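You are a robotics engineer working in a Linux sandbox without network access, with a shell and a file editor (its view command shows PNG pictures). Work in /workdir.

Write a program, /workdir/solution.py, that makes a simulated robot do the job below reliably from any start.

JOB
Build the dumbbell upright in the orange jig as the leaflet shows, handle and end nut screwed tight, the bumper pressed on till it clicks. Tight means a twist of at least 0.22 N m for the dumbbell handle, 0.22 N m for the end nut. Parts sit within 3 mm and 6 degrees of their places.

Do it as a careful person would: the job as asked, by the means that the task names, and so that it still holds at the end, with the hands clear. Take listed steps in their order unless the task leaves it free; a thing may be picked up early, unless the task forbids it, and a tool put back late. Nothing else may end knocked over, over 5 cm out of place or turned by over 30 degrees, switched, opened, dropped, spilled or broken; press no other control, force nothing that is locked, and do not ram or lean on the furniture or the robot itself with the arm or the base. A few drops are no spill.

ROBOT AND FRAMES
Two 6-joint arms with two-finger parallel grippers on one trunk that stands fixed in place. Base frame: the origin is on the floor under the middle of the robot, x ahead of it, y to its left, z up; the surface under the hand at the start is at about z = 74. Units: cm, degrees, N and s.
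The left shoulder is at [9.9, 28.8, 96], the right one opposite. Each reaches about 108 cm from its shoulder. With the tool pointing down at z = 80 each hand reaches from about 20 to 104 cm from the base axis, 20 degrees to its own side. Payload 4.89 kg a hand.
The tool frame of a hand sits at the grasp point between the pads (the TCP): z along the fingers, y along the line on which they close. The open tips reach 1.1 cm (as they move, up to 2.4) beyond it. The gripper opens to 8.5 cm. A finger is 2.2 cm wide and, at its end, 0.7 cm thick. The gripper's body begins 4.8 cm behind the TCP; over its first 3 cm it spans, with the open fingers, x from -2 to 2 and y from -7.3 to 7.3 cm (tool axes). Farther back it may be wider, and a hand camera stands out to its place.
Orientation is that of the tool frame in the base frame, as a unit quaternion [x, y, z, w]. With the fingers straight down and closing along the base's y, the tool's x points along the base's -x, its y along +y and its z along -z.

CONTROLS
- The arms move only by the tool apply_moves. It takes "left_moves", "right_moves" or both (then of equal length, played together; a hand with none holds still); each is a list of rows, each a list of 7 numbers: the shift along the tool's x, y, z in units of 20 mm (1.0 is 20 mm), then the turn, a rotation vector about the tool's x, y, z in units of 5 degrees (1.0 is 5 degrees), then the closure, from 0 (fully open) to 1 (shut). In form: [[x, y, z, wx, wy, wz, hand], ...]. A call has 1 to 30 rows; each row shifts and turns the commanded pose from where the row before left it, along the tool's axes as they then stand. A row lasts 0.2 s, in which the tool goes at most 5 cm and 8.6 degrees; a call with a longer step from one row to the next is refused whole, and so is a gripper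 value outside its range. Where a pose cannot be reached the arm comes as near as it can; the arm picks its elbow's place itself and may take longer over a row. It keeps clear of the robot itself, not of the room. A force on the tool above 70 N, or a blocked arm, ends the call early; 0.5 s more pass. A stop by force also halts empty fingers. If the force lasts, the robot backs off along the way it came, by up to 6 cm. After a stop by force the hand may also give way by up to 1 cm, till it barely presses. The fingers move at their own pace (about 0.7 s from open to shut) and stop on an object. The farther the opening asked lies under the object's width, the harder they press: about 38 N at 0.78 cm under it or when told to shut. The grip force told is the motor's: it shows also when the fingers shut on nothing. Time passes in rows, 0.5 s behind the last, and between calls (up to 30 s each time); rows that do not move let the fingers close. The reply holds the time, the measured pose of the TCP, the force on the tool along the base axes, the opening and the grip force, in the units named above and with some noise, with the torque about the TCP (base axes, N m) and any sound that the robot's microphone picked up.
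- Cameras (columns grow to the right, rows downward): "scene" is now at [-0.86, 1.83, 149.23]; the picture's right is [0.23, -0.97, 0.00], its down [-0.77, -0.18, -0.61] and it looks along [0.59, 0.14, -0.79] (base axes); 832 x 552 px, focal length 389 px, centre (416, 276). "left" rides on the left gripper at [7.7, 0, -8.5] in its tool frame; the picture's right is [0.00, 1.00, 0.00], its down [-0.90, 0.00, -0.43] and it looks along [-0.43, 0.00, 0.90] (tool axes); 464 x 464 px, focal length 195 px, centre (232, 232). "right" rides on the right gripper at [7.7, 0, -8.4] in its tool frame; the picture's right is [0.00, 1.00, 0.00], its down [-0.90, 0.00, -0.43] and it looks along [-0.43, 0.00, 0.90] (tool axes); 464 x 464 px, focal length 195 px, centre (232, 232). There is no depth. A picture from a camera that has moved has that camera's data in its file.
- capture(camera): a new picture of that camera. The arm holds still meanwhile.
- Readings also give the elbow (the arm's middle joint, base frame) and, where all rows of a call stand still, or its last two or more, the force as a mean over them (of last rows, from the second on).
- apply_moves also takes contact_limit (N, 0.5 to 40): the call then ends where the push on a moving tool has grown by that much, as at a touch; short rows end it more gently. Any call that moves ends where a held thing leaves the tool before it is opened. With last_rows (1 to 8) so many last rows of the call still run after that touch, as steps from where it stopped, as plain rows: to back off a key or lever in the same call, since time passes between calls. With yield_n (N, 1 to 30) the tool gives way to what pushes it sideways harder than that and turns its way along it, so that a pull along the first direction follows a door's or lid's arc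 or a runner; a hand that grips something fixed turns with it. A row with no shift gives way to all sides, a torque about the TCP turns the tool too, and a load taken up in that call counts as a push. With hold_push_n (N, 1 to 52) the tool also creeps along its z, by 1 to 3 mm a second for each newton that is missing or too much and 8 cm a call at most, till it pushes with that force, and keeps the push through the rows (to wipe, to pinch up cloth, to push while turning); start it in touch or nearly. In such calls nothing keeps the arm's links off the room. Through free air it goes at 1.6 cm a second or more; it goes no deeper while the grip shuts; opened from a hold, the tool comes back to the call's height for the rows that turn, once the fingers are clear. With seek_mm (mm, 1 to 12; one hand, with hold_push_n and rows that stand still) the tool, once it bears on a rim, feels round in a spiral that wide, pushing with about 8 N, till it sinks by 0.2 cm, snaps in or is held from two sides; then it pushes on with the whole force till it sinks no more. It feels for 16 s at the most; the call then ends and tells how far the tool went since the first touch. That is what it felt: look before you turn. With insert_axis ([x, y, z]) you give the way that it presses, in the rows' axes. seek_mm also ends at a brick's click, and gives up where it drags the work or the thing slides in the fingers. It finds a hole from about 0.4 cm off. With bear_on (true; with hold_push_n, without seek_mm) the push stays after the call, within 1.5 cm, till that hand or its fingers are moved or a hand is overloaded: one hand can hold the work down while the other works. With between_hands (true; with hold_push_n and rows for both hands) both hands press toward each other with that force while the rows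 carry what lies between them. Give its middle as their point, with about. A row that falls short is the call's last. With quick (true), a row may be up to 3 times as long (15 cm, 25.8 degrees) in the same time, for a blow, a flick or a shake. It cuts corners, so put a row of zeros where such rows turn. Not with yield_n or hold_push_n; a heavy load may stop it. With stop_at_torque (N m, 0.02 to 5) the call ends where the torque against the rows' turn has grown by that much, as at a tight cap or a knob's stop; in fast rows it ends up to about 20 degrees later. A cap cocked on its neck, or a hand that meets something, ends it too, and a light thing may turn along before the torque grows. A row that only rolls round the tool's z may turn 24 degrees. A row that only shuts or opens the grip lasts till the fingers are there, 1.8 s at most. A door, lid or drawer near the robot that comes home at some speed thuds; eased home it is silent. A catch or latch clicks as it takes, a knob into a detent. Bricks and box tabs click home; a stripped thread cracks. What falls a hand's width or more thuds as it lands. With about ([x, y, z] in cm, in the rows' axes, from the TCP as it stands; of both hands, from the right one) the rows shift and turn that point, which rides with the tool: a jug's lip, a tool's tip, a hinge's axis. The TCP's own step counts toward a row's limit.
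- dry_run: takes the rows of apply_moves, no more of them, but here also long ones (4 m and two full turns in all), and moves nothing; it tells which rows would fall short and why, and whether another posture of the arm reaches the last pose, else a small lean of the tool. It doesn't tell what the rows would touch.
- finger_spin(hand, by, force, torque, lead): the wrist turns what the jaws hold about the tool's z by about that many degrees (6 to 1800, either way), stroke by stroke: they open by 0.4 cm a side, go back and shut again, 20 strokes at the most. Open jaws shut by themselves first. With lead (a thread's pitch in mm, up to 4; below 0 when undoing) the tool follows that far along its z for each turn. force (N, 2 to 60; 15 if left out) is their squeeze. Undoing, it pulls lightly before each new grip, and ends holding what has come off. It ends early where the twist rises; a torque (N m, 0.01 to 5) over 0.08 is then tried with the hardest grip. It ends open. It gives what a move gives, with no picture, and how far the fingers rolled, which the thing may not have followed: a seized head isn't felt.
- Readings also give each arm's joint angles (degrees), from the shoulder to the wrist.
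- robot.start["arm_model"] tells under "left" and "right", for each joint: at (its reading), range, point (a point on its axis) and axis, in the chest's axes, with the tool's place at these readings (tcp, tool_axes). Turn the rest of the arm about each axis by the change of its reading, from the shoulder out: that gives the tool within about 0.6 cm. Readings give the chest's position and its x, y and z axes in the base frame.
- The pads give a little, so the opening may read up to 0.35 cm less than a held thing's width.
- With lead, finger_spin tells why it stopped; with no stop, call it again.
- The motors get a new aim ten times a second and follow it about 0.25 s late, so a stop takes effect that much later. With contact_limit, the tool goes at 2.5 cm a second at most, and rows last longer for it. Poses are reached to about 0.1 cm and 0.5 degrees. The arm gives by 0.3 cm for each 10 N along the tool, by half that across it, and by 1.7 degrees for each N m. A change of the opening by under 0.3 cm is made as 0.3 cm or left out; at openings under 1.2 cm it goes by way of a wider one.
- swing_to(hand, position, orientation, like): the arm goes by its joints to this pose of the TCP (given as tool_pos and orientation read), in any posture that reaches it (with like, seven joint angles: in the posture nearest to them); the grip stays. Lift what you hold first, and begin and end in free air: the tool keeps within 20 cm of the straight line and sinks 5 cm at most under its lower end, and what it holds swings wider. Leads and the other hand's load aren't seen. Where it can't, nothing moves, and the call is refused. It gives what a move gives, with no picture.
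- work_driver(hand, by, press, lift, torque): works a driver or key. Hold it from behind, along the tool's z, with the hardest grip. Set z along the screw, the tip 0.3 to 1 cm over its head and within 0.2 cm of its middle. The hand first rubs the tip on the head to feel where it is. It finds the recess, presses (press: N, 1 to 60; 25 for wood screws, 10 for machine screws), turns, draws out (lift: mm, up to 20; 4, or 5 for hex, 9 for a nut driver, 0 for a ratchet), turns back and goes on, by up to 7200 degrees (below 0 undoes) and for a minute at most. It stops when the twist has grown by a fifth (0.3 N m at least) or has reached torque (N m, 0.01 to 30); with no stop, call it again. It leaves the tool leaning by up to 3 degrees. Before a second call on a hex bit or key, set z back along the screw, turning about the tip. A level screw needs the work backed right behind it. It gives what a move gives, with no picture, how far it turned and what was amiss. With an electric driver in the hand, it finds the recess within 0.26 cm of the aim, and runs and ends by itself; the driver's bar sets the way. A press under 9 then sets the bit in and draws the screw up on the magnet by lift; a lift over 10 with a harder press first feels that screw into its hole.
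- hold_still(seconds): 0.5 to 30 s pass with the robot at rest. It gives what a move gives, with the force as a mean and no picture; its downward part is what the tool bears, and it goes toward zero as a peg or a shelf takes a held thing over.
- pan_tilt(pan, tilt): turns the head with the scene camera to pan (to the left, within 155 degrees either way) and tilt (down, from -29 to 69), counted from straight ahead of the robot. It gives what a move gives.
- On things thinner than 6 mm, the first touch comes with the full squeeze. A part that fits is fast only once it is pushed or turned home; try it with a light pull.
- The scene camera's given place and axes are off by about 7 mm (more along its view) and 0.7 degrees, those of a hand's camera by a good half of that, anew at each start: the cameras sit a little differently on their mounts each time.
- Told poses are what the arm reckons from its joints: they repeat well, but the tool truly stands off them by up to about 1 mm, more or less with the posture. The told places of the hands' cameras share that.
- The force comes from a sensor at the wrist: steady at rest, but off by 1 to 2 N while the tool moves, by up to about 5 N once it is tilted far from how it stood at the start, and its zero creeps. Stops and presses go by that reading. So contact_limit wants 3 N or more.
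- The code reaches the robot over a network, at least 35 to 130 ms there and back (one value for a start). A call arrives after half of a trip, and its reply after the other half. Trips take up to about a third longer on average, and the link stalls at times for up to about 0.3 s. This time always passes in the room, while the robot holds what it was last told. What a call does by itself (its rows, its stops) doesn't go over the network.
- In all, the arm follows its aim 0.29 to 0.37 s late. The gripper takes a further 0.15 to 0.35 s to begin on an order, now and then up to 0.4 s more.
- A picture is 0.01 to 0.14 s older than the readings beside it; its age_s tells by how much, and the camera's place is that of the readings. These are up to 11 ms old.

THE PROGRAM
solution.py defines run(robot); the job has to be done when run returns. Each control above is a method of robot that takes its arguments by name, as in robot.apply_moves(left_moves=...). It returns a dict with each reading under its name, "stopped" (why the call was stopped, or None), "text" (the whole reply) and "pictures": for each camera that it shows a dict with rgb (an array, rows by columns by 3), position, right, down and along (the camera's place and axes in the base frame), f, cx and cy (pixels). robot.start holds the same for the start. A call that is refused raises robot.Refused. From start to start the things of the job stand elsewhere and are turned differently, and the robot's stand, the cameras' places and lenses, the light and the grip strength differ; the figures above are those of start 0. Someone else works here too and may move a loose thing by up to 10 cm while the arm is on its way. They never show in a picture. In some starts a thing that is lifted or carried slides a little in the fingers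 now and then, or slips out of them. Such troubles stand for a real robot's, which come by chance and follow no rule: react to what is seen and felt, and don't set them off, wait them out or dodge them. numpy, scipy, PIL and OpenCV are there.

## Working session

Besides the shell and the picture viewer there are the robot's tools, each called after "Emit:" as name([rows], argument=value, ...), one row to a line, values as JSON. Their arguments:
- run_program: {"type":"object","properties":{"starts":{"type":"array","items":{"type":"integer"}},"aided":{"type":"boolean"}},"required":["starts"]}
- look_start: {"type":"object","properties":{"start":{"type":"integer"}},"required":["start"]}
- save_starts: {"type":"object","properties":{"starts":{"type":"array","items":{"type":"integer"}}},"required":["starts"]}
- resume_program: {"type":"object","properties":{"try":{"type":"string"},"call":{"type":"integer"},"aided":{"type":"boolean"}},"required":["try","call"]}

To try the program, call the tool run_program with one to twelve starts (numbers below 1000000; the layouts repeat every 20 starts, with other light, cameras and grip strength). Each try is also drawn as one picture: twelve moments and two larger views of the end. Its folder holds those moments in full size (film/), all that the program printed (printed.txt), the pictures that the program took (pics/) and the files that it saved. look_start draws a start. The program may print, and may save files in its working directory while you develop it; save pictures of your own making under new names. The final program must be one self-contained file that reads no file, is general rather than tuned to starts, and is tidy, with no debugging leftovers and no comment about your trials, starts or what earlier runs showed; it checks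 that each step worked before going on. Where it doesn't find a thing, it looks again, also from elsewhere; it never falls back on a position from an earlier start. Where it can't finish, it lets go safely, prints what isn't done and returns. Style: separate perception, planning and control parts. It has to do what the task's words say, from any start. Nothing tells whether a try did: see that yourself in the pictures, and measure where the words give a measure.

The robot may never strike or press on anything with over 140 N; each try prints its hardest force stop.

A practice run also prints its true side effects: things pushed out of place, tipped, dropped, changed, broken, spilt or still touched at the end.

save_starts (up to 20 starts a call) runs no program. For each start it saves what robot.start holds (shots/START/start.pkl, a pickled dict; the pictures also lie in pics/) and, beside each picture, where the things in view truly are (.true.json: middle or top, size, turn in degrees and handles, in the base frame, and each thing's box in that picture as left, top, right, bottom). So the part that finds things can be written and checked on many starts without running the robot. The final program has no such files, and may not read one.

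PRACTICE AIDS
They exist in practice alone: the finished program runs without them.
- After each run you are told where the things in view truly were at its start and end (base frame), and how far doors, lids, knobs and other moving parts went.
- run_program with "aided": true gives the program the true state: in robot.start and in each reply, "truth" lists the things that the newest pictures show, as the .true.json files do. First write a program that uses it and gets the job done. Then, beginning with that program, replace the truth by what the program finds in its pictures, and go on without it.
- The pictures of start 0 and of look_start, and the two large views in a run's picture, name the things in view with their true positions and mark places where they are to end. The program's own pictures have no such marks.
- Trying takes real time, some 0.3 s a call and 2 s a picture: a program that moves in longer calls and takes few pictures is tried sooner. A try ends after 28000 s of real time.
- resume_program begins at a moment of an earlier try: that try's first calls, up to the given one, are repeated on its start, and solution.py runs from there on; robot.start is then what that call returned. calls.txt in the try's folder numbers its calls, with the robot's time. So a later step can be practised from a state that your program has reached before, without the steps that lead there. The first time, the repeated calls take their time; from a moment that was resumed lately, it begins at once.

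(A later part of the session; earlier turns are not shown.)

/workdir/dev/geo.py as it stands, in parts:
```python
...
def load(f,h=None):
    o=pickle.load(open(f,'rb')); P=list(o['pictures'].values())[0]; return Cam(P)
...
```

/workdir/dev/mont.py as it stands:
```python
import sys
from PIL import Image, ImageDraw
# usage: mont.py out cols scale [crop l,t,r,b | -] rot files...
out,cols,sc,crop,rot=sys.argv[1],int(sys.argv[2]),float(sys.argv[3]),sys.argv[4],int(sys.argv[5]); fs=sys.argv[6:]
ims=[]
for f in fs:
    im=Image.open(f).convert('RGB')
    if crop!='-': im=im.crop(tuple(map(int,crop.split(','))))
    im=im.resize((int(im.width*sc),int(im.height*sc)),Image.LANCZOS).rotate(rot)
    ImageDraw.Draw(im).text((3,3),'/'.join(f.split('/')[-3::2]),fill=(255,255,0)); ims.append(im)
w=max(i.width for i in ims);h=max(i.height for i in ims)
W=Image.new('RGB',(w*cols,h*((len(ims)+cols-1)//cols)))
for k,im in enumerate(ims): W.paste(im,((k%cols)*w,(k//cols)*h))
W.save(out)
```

View /workdir/start0/pics/000_scene.png

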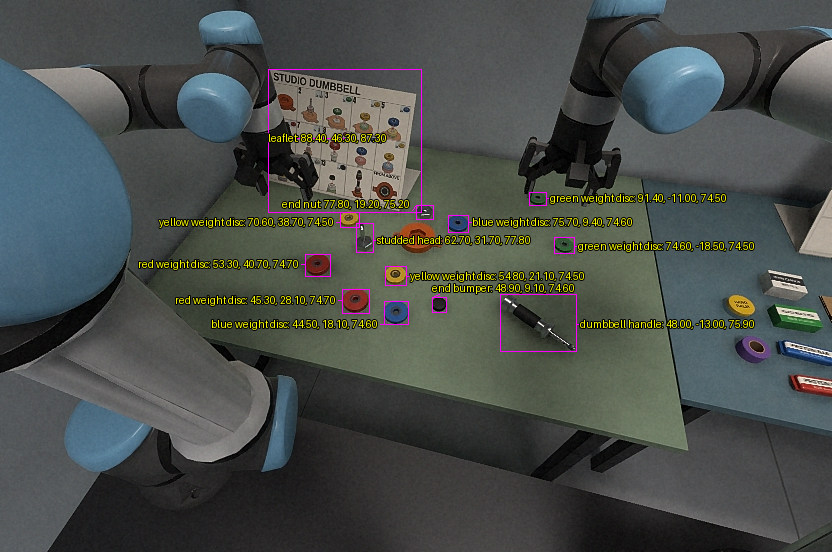

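```bash
cd /workdir; python - <<'E'
import pickle,json,numpy as np
for s in range(20):
    o=pickle.load(open(f'shots/{s}/start.pkl','rb'))
    T=json.load(open(f'shots/{s}/pics/000_scene.true.json'))['things']
    print(s,o['head pan, tilt'],o['left_tool_pos'],o['right_tool_pos'],len(T),o['pictures']['scene']['f'],' '.join(f"{t['name'].replace('studded ','').replace('dumbbell ','').replace('end ','')[:3]}({t['centre'][0]:.0f},{t['centre'][1]:.0f})" for t in T))
print(o.keys()); print(json.dumps(o['arm_model']))
E
```

```text
0 [13.2, 52.5] [50.91, 41.19, 99.48] [55.37, -8.82, 105.25] 13 388.8 hea(63,32) gre(91,-11) yel(71,39) blu(44,18) red(45,28) red(53,41) blu(76,9) yel(55,21) gre(75,-18) han(48,-13) nut(78,19) bum(49,9) lea(88,46)
1 [10.1, 52.0] [55.67, 27.7, 99.32] [53.81, -15.63, 105.39] 13 413.8 hea(65,22) gre(55,13) yel(54,26) blu(51,-24) red(55,45) red(44,22) blu(49,-4) yel(65,33) gre(67,-24) han(71,15) nut(54,5) bum(64,-2) lea(91,35)
2 [4.9, 51.3] [61.72, 20.31, 100.37] [63.53, -28.18, 100.85] 13 419.4 hea(54,26) gre(48,-2) yel(66,10) blu(50,-11) red(57,37) red(70,31) blu(65,-3) yel(36,29) gre(62,-15) han(86,-16) nut(39,11) bum(70,-28) lea(86,24)
3 [-1.8, 47.4] [68.97, 26.31, 103.88] [62.84, -20.63, 103.39] 13 335.9 hea(56,32) gre(68,-7) yel(61,14) blu(88,-9) red(76,-4) red(72,34) blu(55,-6) yel(78,21) gre(79,-16) han(65,-21) nut(80,-31) bum(56,7) lea(96,21)
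4 [10.6, 53.4] [67.98, 38.44, 105.74] [60.64, -20.92, 100.08] 13 347.4 hea(70,18) gre(68,-2) yel(68,28) blu(55,-26) red(54,53) red(44,30) blu(45,8) yel(55,41) gre(53,2) han(45,-10) nut(52,18) bum(65,-17) lea(86,25)
5 [9.3, 54.6] [45.34, 38.45, 100.34] [64.23, -7.65, 99.28] 13 381.2 hea(50,50) gre(36,11) yel(46,28) blu(35,-20) red(68,50) red(66,24) blu(50,16) yel(56,38) gre(54,-12) han(72,-5) nut(69,16) bum(73,8) lea(85,35)
6 [8.6, 50.7] [54.0, 14.96, 99.16] [52.33, -20.03, 108.13] 12 385.7 hea(64,3) gre(42,2) yel(69,42) blu(64,-8) red(61,32) red(70,23) blu(89,-10) yel(59,14) gre(79,6) han(76,-13) nut(55,-1) bum(76,14)
7 [13.9, 50.8] [57.34, 37.05, 104.62] [54.74, -11.98, 108.5] 13 340.8 hea(79,16) gre(57,-21) yel(54,32) blu(55,-5) red(64,45) red(65,30) blu(72,-1) yel(75,24) gre(92,-6) han(55,12) nut(87,6) bum(80,9) lea(96,34)
8 [-1.4, 40.8] [51.75, 41.32, 101.32] [53.96, -15.24, 104.56] 13 354.3 hea(76,52) gre(53,-19) yel(71,41) blu(50,-3) red(63,30) red(76,23) blu(78,12) yel(51,41) gre(80,3) han(57,-14) nut(60,3) bum(58,13) lea(91,39)
9 [-0.7, 52.6] [64.27, 7.3, 99.82] [48.72, -42.05, 108.25] 13 369.6 hea(36,4) gre(41,-19) yel(47,10) blu(51,-18) red(64,5) red(63,24) blu(62,-29) yel(51,28) gre(48,-1) han(54,-31) nut(84,-13) bum(64,-19) lea(81,21)
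10 [7.0, 50.1] [58.71, 27.33, 105.43] [57.52, -23.28, 102.45] 13 323.9 hea(42,14) gre(46,-26) yel(68,45) blu(68,-16) red(43,36) red(58,43) blu(59,1) yel(73,20) gre(44,-7) han(86,-2) nut(49,1) bum(52,9) lea(91,34)
11 [3.4, 54.4] [54.34, 13.79, 108.44] [52.92, -26.84, 108.01] 13 406.4 hea(56,28) gre(71,0) yel(34,14) blu(46,-3) red(68,12) red(62,40) blu(42,-19) yel(49,41) gre(60,-14) han(68,-28) nut(77,-7) bum(46,16) lea(85,31)
12 [5.8, 54.8] [63.47, 36.86, 98.99] [64.3, -15.56, 101.07] 13 357.1 hea(52,26) gre(56,-2) yel(56,36) blu(46,-6) red(39,44) red(68,49) blu(66,4) yel(65,31) gre(43,24) han(60,-23) nut(73,-6) bum(34,23) lea(87,39)
13 [2.6, 49.6] [64.22, 26.53, 101.82] [59.0, -25.78, 103.12] 13 340.6 hea(61,2) gre(64,-8) yel(51,9) blu(78,-12) red(74,20) red(53,32) blu(56,-9) yel(64,36) gre(61,-25) han(81,9) nut(87,2) bum(46,-1) lea(89,36)
14 [4.8, 51.1] [64.41, 13.64, 104.17] [62.82, -27.79, 103.25] 13 427.8 hea(52,-6) gre(66,-6) yel(61,26) blu(50,3) red(63,44) red(66,15) blu(38,-16) yel(40,36) gre(40,-7) han(80,-16) nut(52,21) bum(73,-3) lea(86,23)
15 [17.1, 51.7] [51.12, 31.32, 98.33] [61.45, -22.12, 104.74] 13 319.4 hea(67,19) gre(73,6) yel(66,59) blu(63,5) red(50,37) red(62,35) blu(65,-16) yel(44,60) gre(75,-14) han(49,-4) nut(52,10) bum(49,22) lea(83,36)
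16 [11.1, 49.4] [65.43, 28.66, 98.41] [54.2, -14.27, 105.92] 13 413.5 hea(75,19) gre(80,-4) yel(65,46) blu(52,-15) red(58,28) red(69,36) blu(50,6) yel(44,50) gre(54,-4) han(73,7) nut(77,-20) bum(69,28) lea(90,33)
17 [-6.2, 48.7] [54.97, 11.25, 107.0] [65.36, -42.17, 105.25] 12 424.9 hea(63,27) gre(65,-24) yel(55,0) blu(86,-8) red(64,-15) red(72,20) blu(47,-12) yel(55,12) gre(85,-31) han(72,-45) nut(93,-19) bum(74,7)
18 [4.2, 52.3] [61.08, 20.95, 108.25] [65.19, -47.3, 105.62] 15 324.1 hea(58,6) gre(55,-6) yel(55,18) blu(80,-19) red(78,3) red(75,23) blu(74,-11) yel(64,32) gre(63,-20) han(67,-30) nut(77,-34) bum(47,-34) bal(64,-77) spo(53,-77) lea(97,12)
19 [10.1, 51.5] [64.47, 29.79, 108.39] [69.06, -25.92, 104.64] 13 385.4 hea(58,-12) gre(84,-2) yel(70,36) blu(44,6) red(53,41) red(63,46) blu(65,-2) yel(40,33) gre(58,-30) han(67,22) nut(48,27) bum(41,19) lea(87,33)
dict_keys(['stopped', 'text', 'clock', 'left_tool_pos', 'left_orientation', 'left_force', 'left_ft_torque', 'left_opening', 'left_finger_force', 'left_joint angles', 'left_elbow', 'right_tool_pos', 'right_orientation', 'right_force', 'right_ft_torque', 'right_opening', 'right_finger_force', 'right_joint angles', 'right_elbow', 'chest position', 'chest axes', 'head pan, tilt', 'pictures', 'arm_model'])
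{"left": {"at": [-1.22, 12.62, 0.0, 84.53, 97.19, 89.93, -1.25], "range": [[-170.0, 170.0], [-95.0, 112.0], [0.0, 0.0], [2.0, 164.0], [-66.0, 273.0], [-170.0, 170.0], [-175.0, 175.0]], "point": [[6.0, 42.0, 0.0], [6.29, 28.2, 0.0], [6.29, 28.2, 0.0], [15.3, 41.5, 41.47], [54.18, 42.33, 36.59], [54.45, 29.63, 36.59], [64.46, 29.83, 26.6]], "axis": [[0.0, 0.0, -1.0], [-0.0213, 0.9998, 0.0], [0.0, 0.0, 0.0], [-0.0213, 0.9998, 0.0], [0.0213, -0.9998, 0.0], [0.9998, 0.0213, 0.0007], [-0.0007, 0.0011, 1.0]], "slides": [false, false, false, false, false, false, false], "tcp": [64.47, 29.81, 12.4], "tool_axes": [[-1.0, 0.0005, -0.0007], [0.0005, 1.0, -0.0011], [0.0007, -0.0011, -1.0]]}, "right": {"at": [2.42, 20.76, 0.0, 79.39, 100.19, 90.01, 2.4], "range": [[-170.0, 170.0], [-95.0, 112.0], [0.0, 0.0], [2.0, 164.0], [-66.0, 273.0], [-170.0, 170.0], [-175.0, 175.0]], "point": [[6.0, -42.0, 0.0], [5.42, -28.21, 0.0], [5.42, -28.21, 0.0], [21.02, -40.67, 39.74], [59.57, -39.04, 32.83], [59.04, -26.35, 32.83], [69.04, -25.93, 22.84]], "axis": [[0.0, 0.0, 1.0], [-0.0422, 0.9991, 0.0], [0.0, 0.0, 0.0], [-0.0422, 0.9991, 0.0], [0.0422, -0.9991, 0.0], [-0.9991, -0.0422, -0.0008], [0.0008, -0.0002, -1.0]], "slides": [false, false, false, false, false, false, false], "tcp": [69.05, -25.93, 8.64], "tool_axes": [[-1.0, -0.0003, -0.0008], [-0.0003, 1.0, -0.0002], [0.0008, -0.0002, -1.0]]}}
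```

```bash
mkdir -p /workdir/src; cd /workdir
cat > src/00_model.py <<'E'
"""Builds the dumbbell of the leaflet upright in the orange jig.

Parts of this file: the model of the job, perception, planning, control, and the job itself.
Lengths are in cm, angles in degrees, all in the robot's base frame.  A pose of a hand is
(x, y, z, yaw, pitch): fingers down, pitched about their closing line, then turned about the vertical.
"""
from collections import namedtuple
from dataclasses import dataclass

import cv2
import numpy as np
from scipy.ndimage import gaussian_filter1d
from scipy.optimize import least_squares
from scipy.spatial.transform import Rotation

# ======================================================================================
# Model of the job
# ======================================================================================

TABLE = 74.0

# radius and height of the main body, and the width at which it is gripped
Shape = namedtuple('Shape', 'radius height width')
SHAPES = {
    'head': Shape(2.3, 1.7, 1.16),
    'green': Shape(2.35, 1.0, 4.7),
    'yellow': Shape(2.55, 1.12, 5.1),
    'blue': Shape(2.75, 1.23, 5.5),
    'red': Shape(2.95, 1.37, 5.9),
    'handle': Shape(1.95, 17.45, 2.8),
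    'nut': Shape(2.3, 1.7, 4.0),
    'bumper': Shape(1.65, 1.2, 3.3),
}
DISCS = ('green', 'yellow', 'blue', 'red')
LEAFLET_ORDER = ('head',) + DISCS + ('handle',) + DISCS[::-1] + ('nut', 'bumper')

JIG_RADIUS, JIG_HEIGHT, JIG_FLOOR, JIG_REACH = 4.56, 1.75, 0.63, 6.4
POCKET_FLATS, HEX_FLATS, HEX_FACE_FLATS = 4.17, 4.0, 3.82
STUD_RADIUS, HEAD_LENGTH = 0.58, 7.6
NUT_LENGTH, BOSS_RADIUS = 2.4, 1.05
# the handle from its socket up: where each section begins and ends, and its radius
SOCKET, GRIP, NECK = (0.0, 1.9, 1.95), (2.75, 8.45, 1.4), (8.45, 10.6, 1.3)
COLLAR, TOP_STUD = (10.6, 11.65, 1.9), (11.65, 17.45, STUD_RADIUS)
HANDLE_BALANCE = 6.45
LEAFLET_WIDTH, LEAFLET_HEIGHT, LEAFLET_LEAN, LEAFLET_DEPTH = 42.0, 26.4, 15.0, 19.3


class Trouble(Exception):
    """A step did not go as it should."""


@dataclass(eq=False)
class Part:
    """A loose part.  `at` is its axis; for a lying handle its balance point, with `yaw` toward the stud."""
    kind: str
    at: np.ndarray
    yaw: float = 0.0
    lying: bool = False
    score: float = 0.0


def unit(angle):
    """The level unit vector(s) at this angle."""
    a = np.radians(angle)
    return np.stack([np.cos(a), np.sin(a)], -1)


def bearing(vector):
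    return np.degrees(np.arctan2(vector[..., 1], vector[..., 0]))


def wrap(angle, period=360.0):
    return (angle + period / 2) % period - period / 2


def length(vectors):
    return np.linalg.norm(vectors, axis=-1)


def lifted(xy, z):
    """Level points with a height added."""
    xy = np.asarray(xy, float)
    return np.concatenate([xy, np.broadcast_to(z, xy.shape[:-1])[..., None]], -1)


def tip_reach(opening):
    """How far the finger tips stand beyond the TCP at this opening."""
    return 1.07 + 5.715 * (np.sqrt(1 - (opening / 11.43 - 0.093) ** 2) - 0.759)


def leaflet_corners(leaflet):
    """Foot line, top edge and back foot of a leaflet given as (x, y, angle) of its foot line's middle."""
    back, along = unit(leaflet[2]), unit(leaflet[2] + 90) * LEAFLET_WIDTH / 2
    profile = ((0, 0), (LEAFLET_LEAN, LEAFLET_HEIGHT), (LEAFLET_DEPTH, 0))
    return np.array([[*(leaflet[:2] + depth * back + side * along), TABLE + height]
                     for depth, height in profile for side in (1, -1)])


def outline(part):
    """A loose part as upright cylinders (x, y, radius, top)."""
    shape = SHAPES[part.kind]
    if part.kind == 'handle' and part.lying:
        sections = [(s, r) for a, b, r in (SOCKET, GRIP, NECK, COLLAR, TOP_STUD)
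                    for s in np.linspace(a + 0.5, b - 0.5, 1 + int((b - a) / 1.2))]
        return [(*(part.at + (s - HANDLE_BALANCE) * unit(part.yaw)), r, TABLE + SOCKET[2] + r) for s, r in sections]
    if part.kind == 'handle':
        return [(*part.at, shape.radius, TABLE + COLLAR[1]), (*part.at, STUD_RADIUS, TABLE + shape.height)]
    body = [(*part.at, shape.radius, TABLE + shape.height)]
    if part.kind == 'head':
        body.append((*part.at, STUD_RADIUS, TABLE + HEAD_LENGTH))
    if part.kind == 'nut':
        body.append((*part.at, BOSS_RADIUS, TABLE + NUT_LENGTH))
    return body


def seat_height(step):
    """Where the underside of the leaflet's part number `step` belongs."""
    rise = {'handle': COLLAR[1]}
    return TABLE + JIG_FLOOR + sum(rise.get(kind, SHAPES[kind].height) for kind in LEAFLET_ORDER[:step])


def stud_tip(step):
    """The height of the stud's tip over which part number `step` goes."""
    handle = LEAFLET_ORDER.index('handle')
    return seat_height(0) + HEAD_LENGTH if step <= handle else seat_height(handle) + SHAPES['handle'].height


class World:
    """What is known of the work place."""

    def __init__(self):
        self.table = None       # the outline of its top, counter-clockwise
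        self.leaflet = None     # (x, y, angle) of the middle of its foot line
        self.jig = None
        self.pocket_yaw = 0.0
        self.parts = []         # the loose parts on the table
        self.built = 0          # how many of the leaflet's parts are in place

    def tower(self, built=None):
        """The jig and what stands in it as upright cylinders (x, y, radius, top)."""
        built = self.built if built is None else built
        levels = [(JIG_RADIUS, TABLE + JIG_HEIGHT), (JIG_REACH, TABLE + 0.8)]
        levels += [(SHAPES[kind].radius, seat_height(step + 1)) for step, kind in enumerate(LEAFLET_ORDER[:built])]
        if built:
            levels.append((STUD_RADIUS, stud_tip(built)))
        return [(*self.jig, radius, top) for radius, top in levels]

    def inside_table(self, xy):
        """How far level points lie inside the table's outline."""
        edge = np.roll(self.table, -1, 0) - self.table
        inward = np.stack([-edge[:, 1], edge[:, 0]], 1) / length(edge)[:, None]
        return ((np.asarray(xy)[..., None, :] - self.table) * inward).sum(-1).min(-1)

    def wanted(self, kind):
        """How many parts of this kind are still to be fitted."""
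        return LEAFLET_ORDER[self.built:].count(kind)


E
cat > src/20_planning.py <<'E'
# ======================================================================================
# Planning
# ======================================================================================

SIDES = {'left': 1, 'right': -1}
ARM_BASE = np.array([6.0, 42.0, 96.0])
UPPER_ARM, FOREARM, WRIST_LINK, TOOL_LENGTH, WRIST_OFFSET = 42.5, 39.2, 10.0, 24.2, 13.4
UP = np.array([0.0, 0.0, 1.0])
LOOK_HEIGHT = TABLE + 11.5
CLEAR_HEIGHT = TABLE + 31.0

Posture = namedtuple('Posture', 'ok heading stretch roll shoulder elbow forearm_end wrist hand')


def park_pose(side):
    return np.array([36.0, 36.0 * SIDES[side], 120.0, 0.0, 0.0])


def tool_axes(poses):
    """The tool's axes (as columns) at these poses."""
    yaw, pitch = np.radians(poses[..., 3]), np.radians(poses[..., 4])
    c, s, cp, sp = np.cos(yaw), np.sin(yaw), np.cos(pitch), np.sin(pitch)
    return np.stack([np.stack([-c * cp, -s * cp, sp], -1), np.stack([-s, c, 0 * c], -1),
                     np.stack([-c * sp, -s * sp, -cp], -1)], -1)


def posture(side, poses):
    """The elbow-up posture of an arm at each of these poses."""
    poses = np.atleast_2d(poses)
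    sign, axes = SIDES[side], tool_axes(poses)
    base = ARM_BASE * [1, sign, 1]
    hand = poses[:, :3] - TOOL_LENGTH * axes[:, :, 2]
    level = hand[:, :2] - base[:2]
    heading = bearing(level) + sign * np.degrees(np.arcsin(WRIST_OFFSET / np.maximum(length(level), WRIST_OFFSET)))
    ahead, aside = lifted(unit(heading), 0.0), lifted(unit(heading + 90), 0.0)
    link = np.cross(axes[:, :, 2], aside)
    bend = np.maximum(length(link), 1e-6)
    link /= bend[:, None]
    wrist = hand - WRIST_LINK * link
    out, up = ((wrist - base) * ahead).sum(1), wrist[:, 2] - base[2]
    stretch = np.hypot(out, up)
    slope = np.arctan2(up, out) + np.arccos(
        np.clip((UPPER_ARM ** 2 + stretch ** 2 - FOREARM ** 2) / (2 * UPPER_ARM * stretch), -1, 1))
    elbow = base + UPPER_ARM * (np.cos(slope)[:, None] * ahead + np.sin(slope)[:, None] * UP)
    roll = np.degrees(np.arctan2(-(link * axes[:, :, 1]).sum(1), -(link * axes[:, :, 0]).sum(1)))
    ok = (stretch < 80.6) & (stretch > 22) & (bend > 0.5) & (np.abs(roll) < 166) & ((link * ahead).sum(1) > 0.2)
    return Posture(ok, heading, stretch, roll, base - sign * WRIST_OFFSET * aside, elbow,
                   wrist + sign * WRIST_OFFSET * aside, wrist, hand)


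def heading_at(side, xy):
    """The yaw at which a hand over this place has its last joint in the middle of its range."""
    return float(posture(side, np.array([*xy, TABLE, 0.0, 0.0])).heading[0])


def between(a, b, count):
    return [a + (b - a) * t for t in np.linspace(0, 1, count)]


def finger_spheres(opening):
    """The fingers as spheres (x, y, z, radius) in the tool frame."""
    half, tip = opening / 2, tip_reach(opening)
    one = [(x, half + out, tip - back, radius) for out, back, radius, xs in
           ((0.38, 0.4, 0.4, (-0.75, 0, 0.75)), (0.45, 1.2, 0.5, (-0.65, 0.65)), (0.7, 2.3, 0.8, (-0.5, 0.5)),
            (1.0, 3.6, 1.2, (-0.4, 0.4)), (1.4, 5.2, 1.7, (0,))) for x in xs]
    one += [(0, 3.3 + 0.25 * opening, -6.5, 2.2), (0, 3.5 + 0.12 * opening, -9.0, 2.4)]
    return np.array([(x, side * y, z, radius) for x, y, z, radius in one for side in (1, -1)])


HAND_SPHERES = np.array([(0, 0, -7.6, 2.8), (0, 0, -9.5, 4.0), (0, 0, -12.5, 4.4), (0, 0, -15.5, 4.6),
                         (0, 0, -19.0, 4.8), (8.2, 0, -10.0, 3.4), (5.0, 0, -12.5, 3.0)])


def body_spheres(side, poses, opening, load=None):
    """Centres (per pose) and radii of spheres that cover hand, load and arm."""
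    poses = np.atleast_2d(poses)
    arm = posture(side, poses)
    tool = np.concatenate([finger_spheres(opening), HAND_SPHERES] + ([] if load is None else [load]))
    centres = poses[:, None, :3] + np.einsum('nij,kj->nki', tool_axes(poses), tool[:, :3])
    links = (between(arm.hand, arm.wrist, 3) + between(arm.wrist, arm.forearm_end, 4)[1:]
             + between(arm.forearm_end, arm.elbow, 9)[1:])
    return (np.concatenate([centres, np.stack(links, 1)], 1),
            np.concatenate([tool[:, 3], np.full(len(links), 6.0)]))


def load_spheres(part, pose):
    """A part on the table as spheres in the frame of a tool that grips it at this pose."""
    shape = SHAPES[part.kind]
    if part.kind == 'handle':
        along = np.arange(1.9, shape.height, 1.7)
        radii = np.where(along < COLLAR[1] + 0.5, shape.radius, 0.9)
        if part.lying:
            centres = lifted(part.at + (along - HANDLE_BALANCE)[:, None] * unit(part.yaw), TABLE + SOCKET[2])
        else:
            centres = lifted(np.tile(part.at, (len(along), 1)), TABLE + along)
    else:
        radius = shape.height / 2
        rim = part.at + (shape.radius - radius) * unit(np.arange(0, 360, 30))
        centres = lifted(np.vstack([rim, part.at]), TABLE + radius)
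        radii = np.full(len(centres), radius)
    return np.column_stack([(centres - pose[:3]) @ tool_axes(pose), radii])


class Space:
    """The free space for one arm, with or without certain parts, and with the tower as it is or will be."""

    def __init__(self, world, side, without=None, built=None):
        self.world, self.side = world, side
        loose = [c for part in world.parts if part is not without for c in outline(part)]
        self.cylinders = np.array(loose + [(x, y, r + 0.3, top) for x, y, r, top in world.tower(built)])
        other = 'left' if side == 'right' else 'right'
        self.other_arm = body_spheres(other, park_pose(other), 8.5)[0][0, -20:]

    def leaflet_gap(self, points):
        x, y, angle = self.world.leaflet
        offset, height = points[..., :2] - [x, y], points[..., 2] - TABLE
        depth, slant = offset @ unit(angle), np.hypot(LEAFLET_LEAN, LEAFLET_HEIGHT)
        across = np.maximum.reduce([(height * LEAFLET_LEAN - depth * LEAFLET_HEIGHT) / slant,
                                    depth - LEAFLET_DEPTH, height - LEAFLET_HEIGHT])
        along = np.abs(offset @ unit(angle + 90)) - LEAFLET_WIDTH / 2
        return corner_gap(across, along)

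    def clearance(self, poses, opening, load=None):
        """The least gap to anything at each pose; very negative where the arm can't take the pose."""
        centres, radii = body_spheres(self.side, poses, opening, load)
        level = length(centres[:, :, None, :2] - self.cylinders[:, :2]) - self.cylinders[:, 2]
        gap = corner_gap(level, centres[:, :, None, 2] - self.cylinders[:, 3]).min(2)
        gap = np.minimum(gap, self.leaflet_gap(centres) - np.where(radii > 1, 1.2, 0.5))
        gap = np.minimum(gap, length(centres[:, :, None] - self.other_arm).min(2) - 7.0)
        gap = np.minimum(gap, np.where(radii > 2, centres[..., 2] - TABLE, np.inf))
        return np.where(posture(self.side, poses).ok, (gap - radii).min(1), -50.0)

    def column_clearance(self, poses, top, opening, load=None):
        """The least gap on the way from each pose straight up to the height `top`."""
        poses = np.atleast_2d(poses)
        raised = poses.copy()
        raised[:, 2] = top
        return np.min([self.clearance(poses + (raised - poses) * t, opening, load) for t in (0, 0.15, 0.5, 1)], 0)

    def overhang(self, poses):
        """How far the wrist stands out beyond the far or side edges of the table, where walls may be."""
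        arm = posture(self.side, poses)
        points = np.stack([arm.hand[:, :2], arm.forearm_end[:, :2]])
        points[..., 0] = np.maximum(points[..., 0], self.world.jig[0])
        return np.maximum(4.0 - self.world.inside_table(points), 0).max(0)

    def route(self, start, goal, opening, load=None):
        """The poses to pass on a free way from start to goal; a load is kept low for as long as may be."""
        need = min(1.2, self.clearance(np.array([start, goal]), opening, load).min() - 0.15)
        if need < -10:
            raise Trouble('a pose is out of reach')
        high = max(start[2], goal[2], CLEAR_HEIGHT if load is None else CLEAR_HEIGHT + max(load[:, 2].max() - 2, 0))
        a, b = start[:3], goal[:3]
        ways = [[a, b]] + [[a, lifted(a[:2], z), lifted(b[:2], z), b] for z in np.linspace(max(a[2], b[2]), high, 4)]
        for via in [a[:2], b[:2], *table_grid(self.world, 7.0, 6.0)]:
            ways.append([a, lifted(via, a[2]), lifted(via, b[2]), b])
            ways.append([a, lifted(via, a[2]), lifted(via, high), lifted(b[:2], high), b])
            ways.append([a, lifted(a[:2], high), lifted(via, high), lifted(via, b[2]), b])
        ways = [np.array(way) for way in ways]
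        for way in sorted(ways, key=lambda way: self.way_cost(way, load is not None)):
            for poses in turning_ways(way, start, goal):
                if self.clearance(sample_way(poses), opening, load).min() >= need:
                    return poses[1:]
        raise Trouble('no free way for the arm')

    def way_cost(self, way, loaded):
        legs = length(np.diff(way, axis=0))
        cost = legs.sum() + 6.0 * (legs > 0.1).sum()
        if loaded:
            points = np.array([p for a, b in zip(way, way[1:]) for p in between(a, b, 5)[1::2]])
            exposed = np.maximum(18 - self.world.inside_table(points[:, :2]), 0)
            exposed += np.maximum(16 - self.leaflet_gap(lifted(points[:, :2], TABLE)), 0)
            fall = np.maximum(points[:, 2] - TABLE - 7, 0)
            cost += (np.repeat(legs, 2) / 2 * fall * (0.25 + 0.04 * exposed)).sum()
        return cost


def corner_gap(a, b):
    """The distance to a solid whose two bounding faces are a and b away (negative inside)."""
    return np.hypot(np.maximum(a, 0), np.maximum(b, 0)) + np.minimum(np.maximum(a, b), 0)


def table_grid(world, spacing, margin):
    low, high = world.table.min(0), world.table.max(0)
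    grid = np.mgrid[low[0]:high[0]:spacing, low[1]:high[1]:spacing].reshape(2, -1).T
    return grid[world.inside_table(grid) > margin]


def turning_ways(way, start, goal):
    """Poses along a way of points: turning all along it, or on one leg only."""
    way = way[np.r_[True, length(np.diff(way, axis=0)) > 0.1]]
    if len(way) < 3:
        return [np.array([start, goal])]
    run = np.r_[0, np.cumsum(length(np.diff(way, axis=0)))]
    shares = [run / run[-1]]
    if np.abs(goal[3:] - start[3:]).max() > 15:
        shares += [np.arange(len(way)) > leg for leg in range(len(way) - 1)]
    return [np.column_stack([way, start[3:] + np.outer(share, goal[3:] - start[3:])]) for share in shares]


def sample_way(poses):
    samples = []
    for a, b in zip(poses, poses[1:]):
        samples += between(a, b, 2 + int(max(length(b[:3] - a[:3]) / 1.5, np.abs(b[3:] - a[3:]).max() / 8)))
    return np.array(samples)


E
cat > src/30_control.py <<'E'
# ======================================================================================
# Control
# ======================================================================================

FULL_OPENING = 8.5
SQUEEZE = 0.9           # how far under a part's width the fingers are told to go


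class Arm:
    """One arm with its gripper and camera.  Keeps track of the pose that it was last told."""

    def __init__(self, robot, side):
        self.robot, self.side = robot, side
        self.mount = None               # the calibrated correction of the camera's mount
        self.jig = None                 # where this arm finds the jig
        self.told_opening = FULL_OPENING
        self.read(robot.start)
        self.take_pose_as_told()

    def read(self, reply):
        side = self.side
        self.position = np.array(reply[side + '_tool_pos'], float)
        self.axes = Rotation.from_quat(reply[side + '_orientation']).as_matrix()
        self.force = np.array(reply.get(side + '_mean force', reply[side + '_force']), float)
        self.torque = np.array(reply[side + '_ft_torque'], float)
        self.opening = reply[side + '_opening']
        self.stopped = reply.get('stopped')
        self.heard = ' '.join(line for line in reply.get('text', '').lower().split('\n') if line.startswith('heard'))

    def take_pose_as_told(self):
        self.told_position, self.told_axes = self.position.copy(), self.axes.copy()
        yaw = bearing(self.axes[:2, 1]) - 90
        pitch = np.degrees(np.arctan2(self.axes[2, 0], -self.axes[2, 2]))
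        self.pose = np.array([*self.position, yaw, pitch])
        heading = posture(self.side, self.pose).heading[0]
        self.pose[3] = heading + wrap(yaw - heading)

    def row(self, shift=(0, 0, 0), turn=(0, 0, 0)):
        closure = np.clip(1 - self.told_opening / FULL_OPENING, 0, 1)
        return [float(v) for v in (*np.divide(shift, 2.0), *np.divide(turn, 5.0), closure)]

    def play(self, rows, **options):
        """Runs rows, in as many calls as they need.  True if nothing stopped them."""
        for first in range(0, len(rows), 30):
            self.read(self.robot.apply_moves(**{self.side + '_moves': rows[first:first + 30]}, **options))
            if self.stopped:
                self.take_pose_as_told()
                return False
        return True

    def rows_to(self, goal, step, turn):
        start = np.array([*self.told_position, *self.pose[3:]])
        count = max(1, int(np.ceil(max(length(goal[:3] - start[:3]) / step, length(goal[3:] - start[3:]) / turn))))
        rows = []
        for pose in between(start, goal, count + 1)[1:]:
            axes = tool_axes(pose)
            rows.append(self.row((pose[:3] - self.told_position) @ self.told_axes,
                                 Rotation.from_matrix(self.told_axes.T @ axes).as_rotvec(degrees=True)))
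            self.told_position, self.told_axes = pose[:3], axes
        self.pose = goal.copy()
        return rows

    def move(self, goal, step=4.5, turn=7.5, settle=0, **options):
        """Goes straight to a pose.  True if it got there, False if the call was stopped on the way."""
        rows = self.rows_to(np.array(goal, float), step, turn)
        if not self.play(rows + [self.row()] * settle, **options):
            return False
        miss = self.position - self.told_position
        twist = Rotation.from_matrix(self.told_axes.T @ self.axes).as_rotvec()
        if length(miss) > 0.5 or length(twist) > 0.04:
            self.take_pose_as_told()
        elif settle:
            self.told_position = self.told_position + miss / 2
            self.told_axes = self.told_axes @ Rotation.from_rotvec(twist / 2).as_matrix()
        if length(miss) > 2.0:
            raise Trouble(f'the {self.side} arm fell short')
        return True

    def go(self, goal, **options):
        """A move through free air."""
        if not self.move(goal, **options):
            raise Trouble(f'the {self.side} arm was stopped: {self.stopped}')

    def go_exactly(self, goal):
        for _ in range(3):
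            self.go(goal, step=2.0, settle=1)
            if length(self.position[:2] - goal[:2]) < 0.045:
                return

    def at_height(self, z):
        return np.array([*self.pose[:2], z, *self.pose[3:]])

    def lower(self, z, limit=5.0, step=0.4):
        """Sinks toward the height z.  True if something was touched on the way."""
        return not self.move(self.at_height(z), step=step, contact_limit=limit)

    def set_opening(self, opening):
        self.told_opening = float(np.clip(opening, 0, FULL_OPENING))
        self.play([self.row()])

    def grip(self, width):
        self.set_opening(width - SQUEEZE)
        return self.holds(width)

    def holds(self, width):
        return -0.4 < self.opening - width < 0.25

    def picture(self):
        return self.robot.capture(camera=self.side)['pictures'][self.side]


E
cat > dev/collect.py <<'E'
import pickle
def rec(name,o,arm=None):
    P=list(o['pictures'].values())[0]
    pickle.dump(dict(P=P,truth=o.get('truth'),arm=None if arm is None else (arm.side,arm.position,arm.axes,arm.opening,arm.pose)),open(name+'.pkl','wb'))
def things(o):
    T=o['truth']; return T.get('things',T) if isinstance(T,dict) else T
def toparts(T):
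    out=[];leaf=None
    for t in T:
        n=t['name'];c=np.array(t['centre'][:2])
        if n=='leaflet':
            a=t['yaw']+90; leaf=np.array([*(c-unit(a)*LEAFLET_DEPTH/2),a])
        for k in SHAPES:
            if k in n.split():
                if k=='handle': out.append(Part(k,c-unit(t['yaw'])*(8.72-6.45),t['yaw'],True))
                else: out.append(Part(k,c,t['yaw']))
    return out,leaf
def run(robot):
    rng=np.random.default_rng(int(robot.start['left_tool_pos'][0]*100))
    arms={s:Arm(robot,s) for s in SIDES}
    for a in arms.values():
        a.go(a.at_height(max(108,a.pose[2]))); a.go(park_pose(a.side))
    o=robot.capture(camera='scene'); rec('scene',o)
    w=World(); w.parts,w.leaflet=toparts(things(o))
    P=o['pictures']['scene']; L=np.log(cv2.GaussianBlur(P['rgb'].astype(np.float32),(0,0),1)+8)
    g=np.mgrid[50:80:.25,-15:30:.25].transpose(1,2,0)
    q=(lifted(g,75.3)-P['position'])@np.array([P['right'],P['down'],P['along']]).T
    uv=(q[...,:2]/q[...,2:]*P['f']+[P['cx']-.5,P['cy']-.5]).astype(np.float32)
    L=cv2.remap(L,uv[...,0],uv[...,1],cv2.INTER_LINEAR); u=L[...,0]-L[...,1]; v=L[...,2]-L[...,1]; u-=np.median(u); v-=np.median(v)
    m=(np.hypot(u-.85,v+.55)<.4).astype(np.float32); m=cv2.GaussianBlur(m,(0,0),12)
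    w.jig=g[np.unravel_index(m.argmax(),m.shape)]; print('jig',w.jig,len(w.parts),w.leaflet)
    w.table=w.jig+np.array([[-40,-60],[40,-60],[40,60],[-40,60.]])
    def travel(a,goal):
        for p in Space(w,a.side).route(a.pose,goal,a.opening): a.go(p,settle=0)
    for side,a in arms.items():
        sp=Space(w,side); h=heading_at(side,w.jig); n=0
        for dy,pitch,dist,off in ((0,0,13,0),(-70,0,10,2),(-130,0,16,-2),(-40,22,14,0),(20,-25,14,0),(70,0,18,4),(130,0,11,0),(60,20,12,3)):
            pose=np.array([0,0,0,h+dy,pitch]); ax=tool_axes(pose)
            pose[:3]=lifted(w.jig,75.75)-dist*ax[:,2]-off*ax[:,0]
            if sp.clearance(pose,8.5)[0]<1.5: print('skip',side,dy); continue
            travel(a,pose); a.play([a.row()]); rec(f'jig_{side}{n}',robot.capture(camera=side),a); n+=1
        mine=[p for p in w.parts if (p.at[1]>2)==(side=='left')]
        mine=[p for p in mine if p.kind not in DISCS or rng.random()<.5]
        for i,p in enumerate(mine):
            for _ in range(30):
                pose=np.array([*p.at,LOOK_HEIGHT,heading_at(side,p.at)+rng.uniform(-110,110),0])
                if sp.clearance(pose,8.5)[0]>1.2: break
            else: print('skip',p.kind); continue
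            a.told_opening=float(rng.choice([8.5,SHAPES[p.kind].width+2]))
            travel(a,pose); a.play([a.row()]); o=robot.capture(camera=side); rec(f'look_{side}{i}_{p.kind}',o,a)
            for t in toparts(things(o))[0]:
                c=[r for r in w.parts if r.kind==t.kind]
                if c: r=min(c,key=lambda r:length(r.at-t.at)); r.at,r.yaw=t.at,t.yaw
            sp=Space(w,side)
        a.told_opening=8.5; travel(a,park_pose(side))
    print('clock',robot.hold_still(seconds=.5)['clock'])
E
cat > build.py <<'E'
import sys,glob
parts=sorted(glob.glob('src/*.py'))+sys.argv[1:]
open('solution.py','w').write(''.join(open(p).read() for p in parts).rstrip()+'\n')
E
python build.py dev/collect.py; python - <<'E'
import sys,pickle,time; sys.path.insert(0,'/workdir')
from solution import *
for s in (0,9,17):
    o=pickle.load(open(f'/workdir/shots/{s}/start.pkl','rb'))
    for side in SIDES:
        class R: start=o
        a=Arm(R,side); P=posture(side,a.pose); print(side,a.pose.round(1),P.heading.round(1),P.roll.round(1),P.elbow.round(1),o[side+'_elbow'],o[side+'_joint angles'],P.ok)
print([round(seat_height(i),2) for i in range(12)],stud_tip(1),stud_tip(6))
E
```

```text
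left [50.9 41.2 99.5  0.   0. ] [16.3] [-16.3] [[  2.7  41.  138.4]] [2.81, 40.29, 138.41] [-16.3, -4.7, 0.0, 116.7, 112.0, 90.0, -16.4] [ True]
right [ 55.4  -8.8 105.2  -0.    0. ] [20.9] [-20.9] [[ 14.9 -38.6 137.4]] [14.68, -37.9, 137.39] [20.9, 13.0, 0.0, 88.7, 101.8, 90.0, 20.9] [ True]
left [64.3  7.3 99.8  0.1 -0. ] [-19.4] [19.5] [[ 23.6  35.8 134.2]] [23.3, 35.2, 134.19] [19.4, 26.0, 0.0, 79.1, 105.1, 90.0, 19.4] [ True]
right [ 4.870e+01 -4.200e+01  1.082e+02  1.000e-01 -0.000e+00] [-18.3] [18.5] [[ -1.9 -39.4 137.7]] [-1.61, -38.7, 137.7] [-18.5, -11.3, 0.0, 108.9, 97.6, 89.9, -18.5] [ True]
left [ 5.50e+01  1.12e+01  1.07e+02  1.00e-01 -0.00e+00] [-18.7] [18.8] [[ 13.2  39.6 137.8]] [13.0, 38.91, 137.79] [18.7, 10.3, 0.0, 89.5, 99.8, 90.0, 18.8] [ True]
right [ 6.540e+01 -4.220e+01  1.052e+02 -0.000e+00 -1.000e-01] [-13.2] [13.2] [[ 15.2 -44.2 137.4]] [15.29, -43.49, 137.42] [-13.2, 12.8, 0.0, 88.9, 101.8, 89.9, -13.3] [ True]
[74.63, 76.33, 77.33, 78.45, 79.68, 81.05, 92.7, 94.07, 95.3, 96.42, 97.42, 99.12] 82.22999999999999 98.5
```

Emit:
run_program(starts=[20,35], aided=true)

```text
start 20: the program crashed; ended at 7 s after 5 calls; force stops 0; side effects: none; picture: runs/015_start20/film.png
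truly, at the start (base frame, cm): studded head middle [62.7, 31.7, 77.8], turned 178.0 degrees; green weight disc middle [91.4, -11.0, 74.5], turned 171.0 degrees; yellow weight disc middle [70.6, 38.7, 74.5], turned 90.0 degrees; blue weight disc middle [44.5, 18.1, 74.6], turned 34.0 degrees; red weight disc middle [45.3, 28.1, 74.7], turned -100.0 degrees; red weight disc middle [53.3, 40.7, 74.7], turned 162.0 degrees; blue weight disc middle [75.7, 9.4, 74.6], turned -131.0 degrees; yellow weight disc middle [54.8, 21.1, 74.5], turned 140.0 degrees; green weight disc middle [74.6, -18.5, 74.5], turned -112.0 degrees; dumbbell handle middle [48.0, -13.0, 75.9], turned -124.0 degrees; end nut middle [77.8, 19.2, 75.2], turned 140.0 degrees; end bumper middle [48.9, 9.1, 74.6], turned 69.0 degrees; leaflet middle [88.4, 46.3, 87.3], turned -95.0 degrees
truly, at the end (base frame, cm): studded head middle [62.7, 31.7, 77.8], turned 178.0 degrees; green weight disc middle [91.4, -11.0, 74.5], turned 171.0 degrees; yellow weight disc middle [70.6, 38.7, 74.5], turned 90.0 degrees; blue weight disc middle [44.5, 18.1, 74.6], turned 34.0 degrees; red weight disc middle [45.3, 28.1, 74.7], turned -100.0 degrees; red weight disc middle [53.3, 40.7, 74.7], turned 162.0 degrees; blue weight disc middle [75.7, 9.4, 74.6], turned -131.0 degrees; yellow weight disc middle [54.8, 21.1, 74.5], turned 140.0 degrees; green weight disc middle [74.6, -18.5, 74.5], turned -112.0 degrees; dumbbell handle middle [48.0, -13.0, 75.9], turned -124.0 degrees; end nut middle [77.8, 19.2, 75.2], turned 140.0 degrees; end bumper middle [48.9, 9.1, 74.6], turned 69.0 degrees
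jig [66.5 20. ] 12 None
Traceback (most recent call last):
  File "solution.py", line 516, in run
    if sp.clearance(pose,8.5)[0]<1.5: print('skip',side,dy); continue
       ~~~~~~~~~~~~^^^^^^^^^^
  File "solution.py", line 286, in clearance
    gap = np.minimum(gap, self.leaflet_gap(centres) - np.where(radii > 1, 1.2, 0.5))
                          ~~~~~~~~~~~~~~~~^^^^^^^^^
  File "solution.py", line 273, in leaflet_gap
    x, y, angle = self.world.leaflet
    ^^^^^^^^^^^
TypeError: cannot unpack non-iterable NoneType object

start 35: the program crashed; ended at 7 s after 5 calls; force stops 0; side effects: none; picture: runs/015_start35/film.png
truly, at the start (base frame, cm): studded head middle [67.2, 18.9, 77.8], turned 95.0 degrees; green weight disc middle [72.7, 6.3, 74.5], turned -126.0 degrees; yellow weight disc middle [65.9, 59.4, 74.5], turned 46.0 degrees; blue weight disc middle [62.7, 4.9, 74.6], turned -49.0 degrees; red weight disc middle [50.1, 36.8, 74.7], turned -26.0 degrees; red weight disc middle [62.0, 34.8, 74.7], turned 155.0 degrees; blue weight disc middle [64.6, -15.5, 74.6], turned 137.0 degrees; yellow weight disc middle [44.2, 60.5, 74.5], turned -128.0 degrees; green weight disc middle [75.3, -14.1, 74.5], turned 49.0 degrees; dumbbell handle middle [48.9, -3.7, 75.9], turned 33.0 degrees; end nut middle [51.9, 10.0, 75.2], turned -166.0 degrees; end bumper middle [48.6, 22.0, 74.6], turned 27.0 degrees; leaflet middle [83.3, 36.3, 87.3], turned -89.0 degrees
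truly, at the end (base frame, cm): studded head middle [67.2, 18.9, 77.8], turned 95.0 degrees; green weight disc middle [72.7, 6.3, 74.5], turned -126.0 degrees; yellow weight disc middle [65.9, 59.4, 74.5], turned 46.0 degrees; blue weight disc middle [62.7, 4.9, 74.6], turned -49.0 degrees; red weight disc middle [50.1, 36.8, 74.7], turned -26.0 degrees; red weight disc middle [62.0, 34.8, 74.7], turned 155.0 degrees; blue weight disc middle [64.6, -15.5, 74.6], turned 137.0 degrees; yellow weight disc middle [44.2, 60.5, 74.5], turned -128.0 degrees; green weight disc middle [75.3, -14.1, 74.5], turned 49.0 degrees; dumbbell handle middle [48.9, -3.7, 75.9], turned 33.0 degrees; end nut middle [51.9, 10.0, 75.2], turned -166.0 degrees; end bumper middle [48.6, 22.0, 74.6], turned 27.0 degrees
jig [57.75 19.75] 12 None
Traceback (most recent call last):
  File "solution.py", line 516, in run
    if sp.clearance(pose,8.5)[0]<1.5: print('skip',side,dy); continue
       ~~~~~~~~~~~~^^^^^^^^^^
  File "solution.py", line 286, in clearance
    gap = np.minimum(gap, self.leaflet_gap(centres) - np.where(radii > 1, 1.2, 0.5))
                          ~~~~~~~~~~~~~~~~^^^^^^^^^
  File "solution.py", line 273, in leaflet_gap
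    x, y, angle = self.world.leaflet
    ^^^^^^^^^^^
TypeError: cannot unpack non-iterable NoneType object
```

```bash
cd /workdir; ls runs/015_start20/pics; python dev/mont.py pics/m1.png 2 0.9 - 0 runs/015_start20/pics/*5*scene.png runs/015_start35/pics/*5*scene.png
```

```text
000_left.json
000_left.png
000_right.json
000_right.png
000_scene.json
000_scene.png
006_scene.json
006_scene.pngTraceback (most recent call last):
  File "/workdir/dev/mont.py", line 7, in <module>
    im=Image.open(f).convert('RGB')
       ~~~~~~~~~~^^^
    fp = builtins.open(filename, "rb")
FileNotFoundError: [Errno 2] No such file or directory: 'runs/015_start20/pics/*5*scene.png'
```

View /workdir/pics/m1.png

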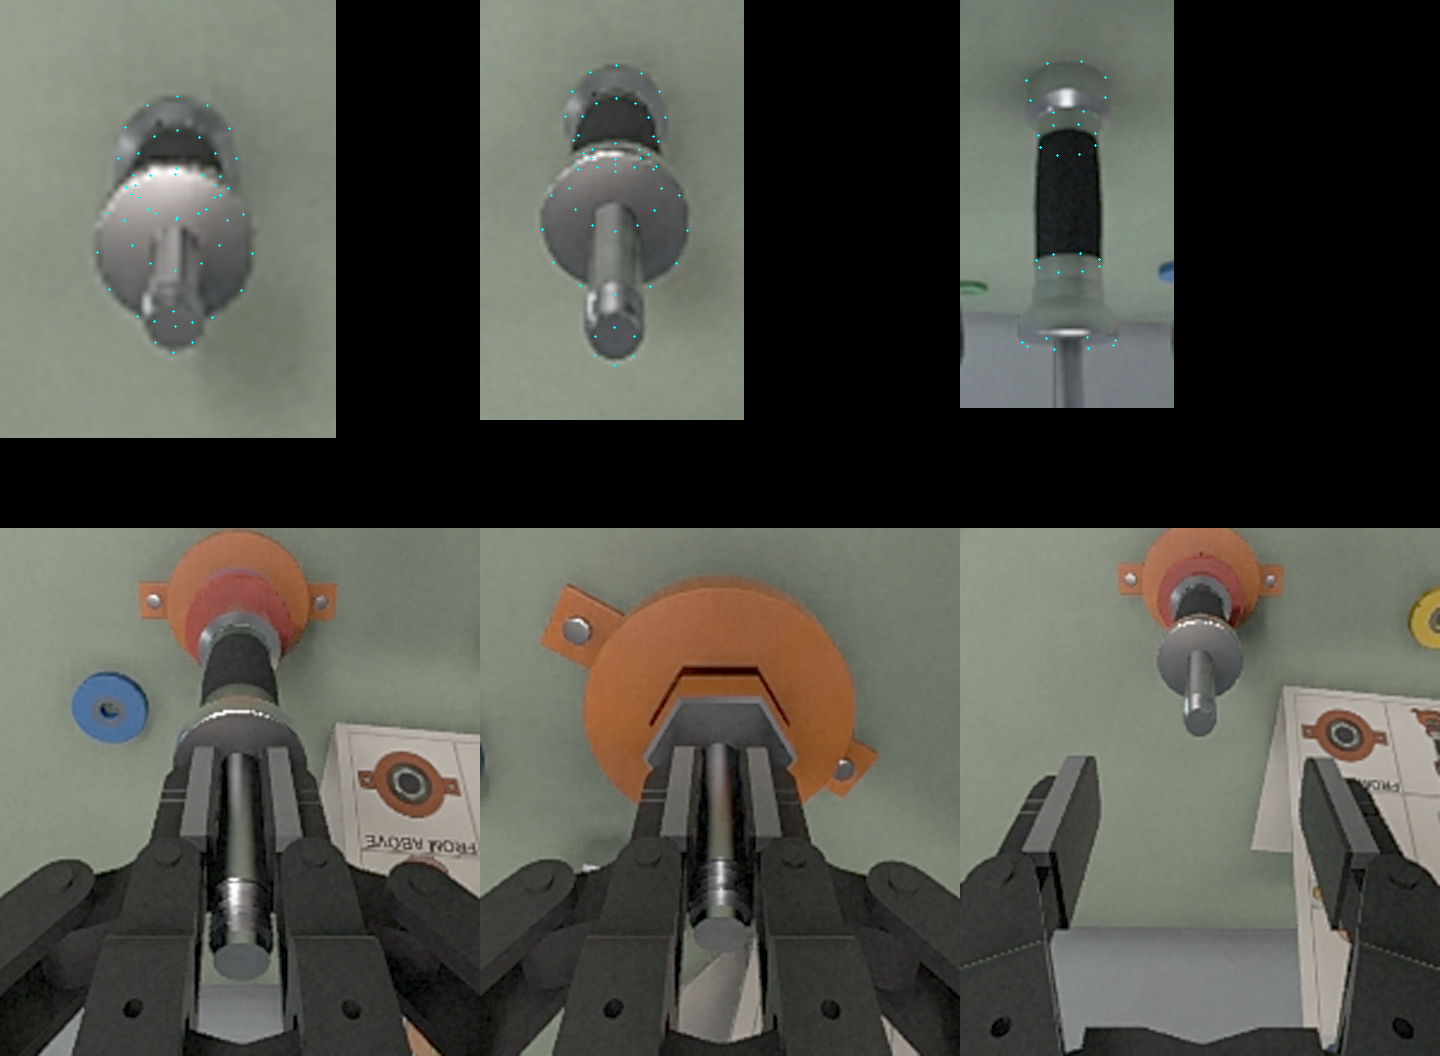

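```bash
cd /workdir; rm -f pics/m1.png; python dev/mont.py pics/m1.png 2 0.9 - 0 runs/015_start20/pics/006_scene.png runs/015_start35/pics/006_scene.png
```

```text
(no output)
```

View /workdir/pics/m1.png

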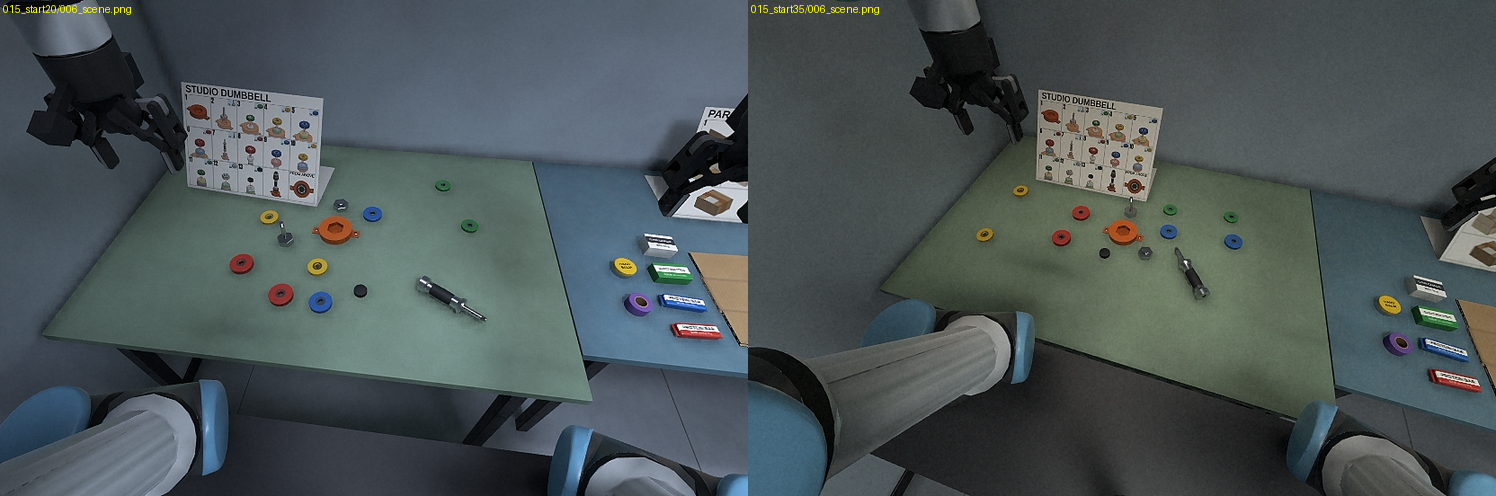

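```bash
cd /workdir; sed -i 's/    w=World(); w.parts,w.leaflet=toparts(things(o))/    w=World(); w.parts,_=toparts(things(o)); w.leaflet=toparts(things(robot.start))[1]/' dev/collect.py; python build.py dev/collect.py
```

```text
(no output)
```

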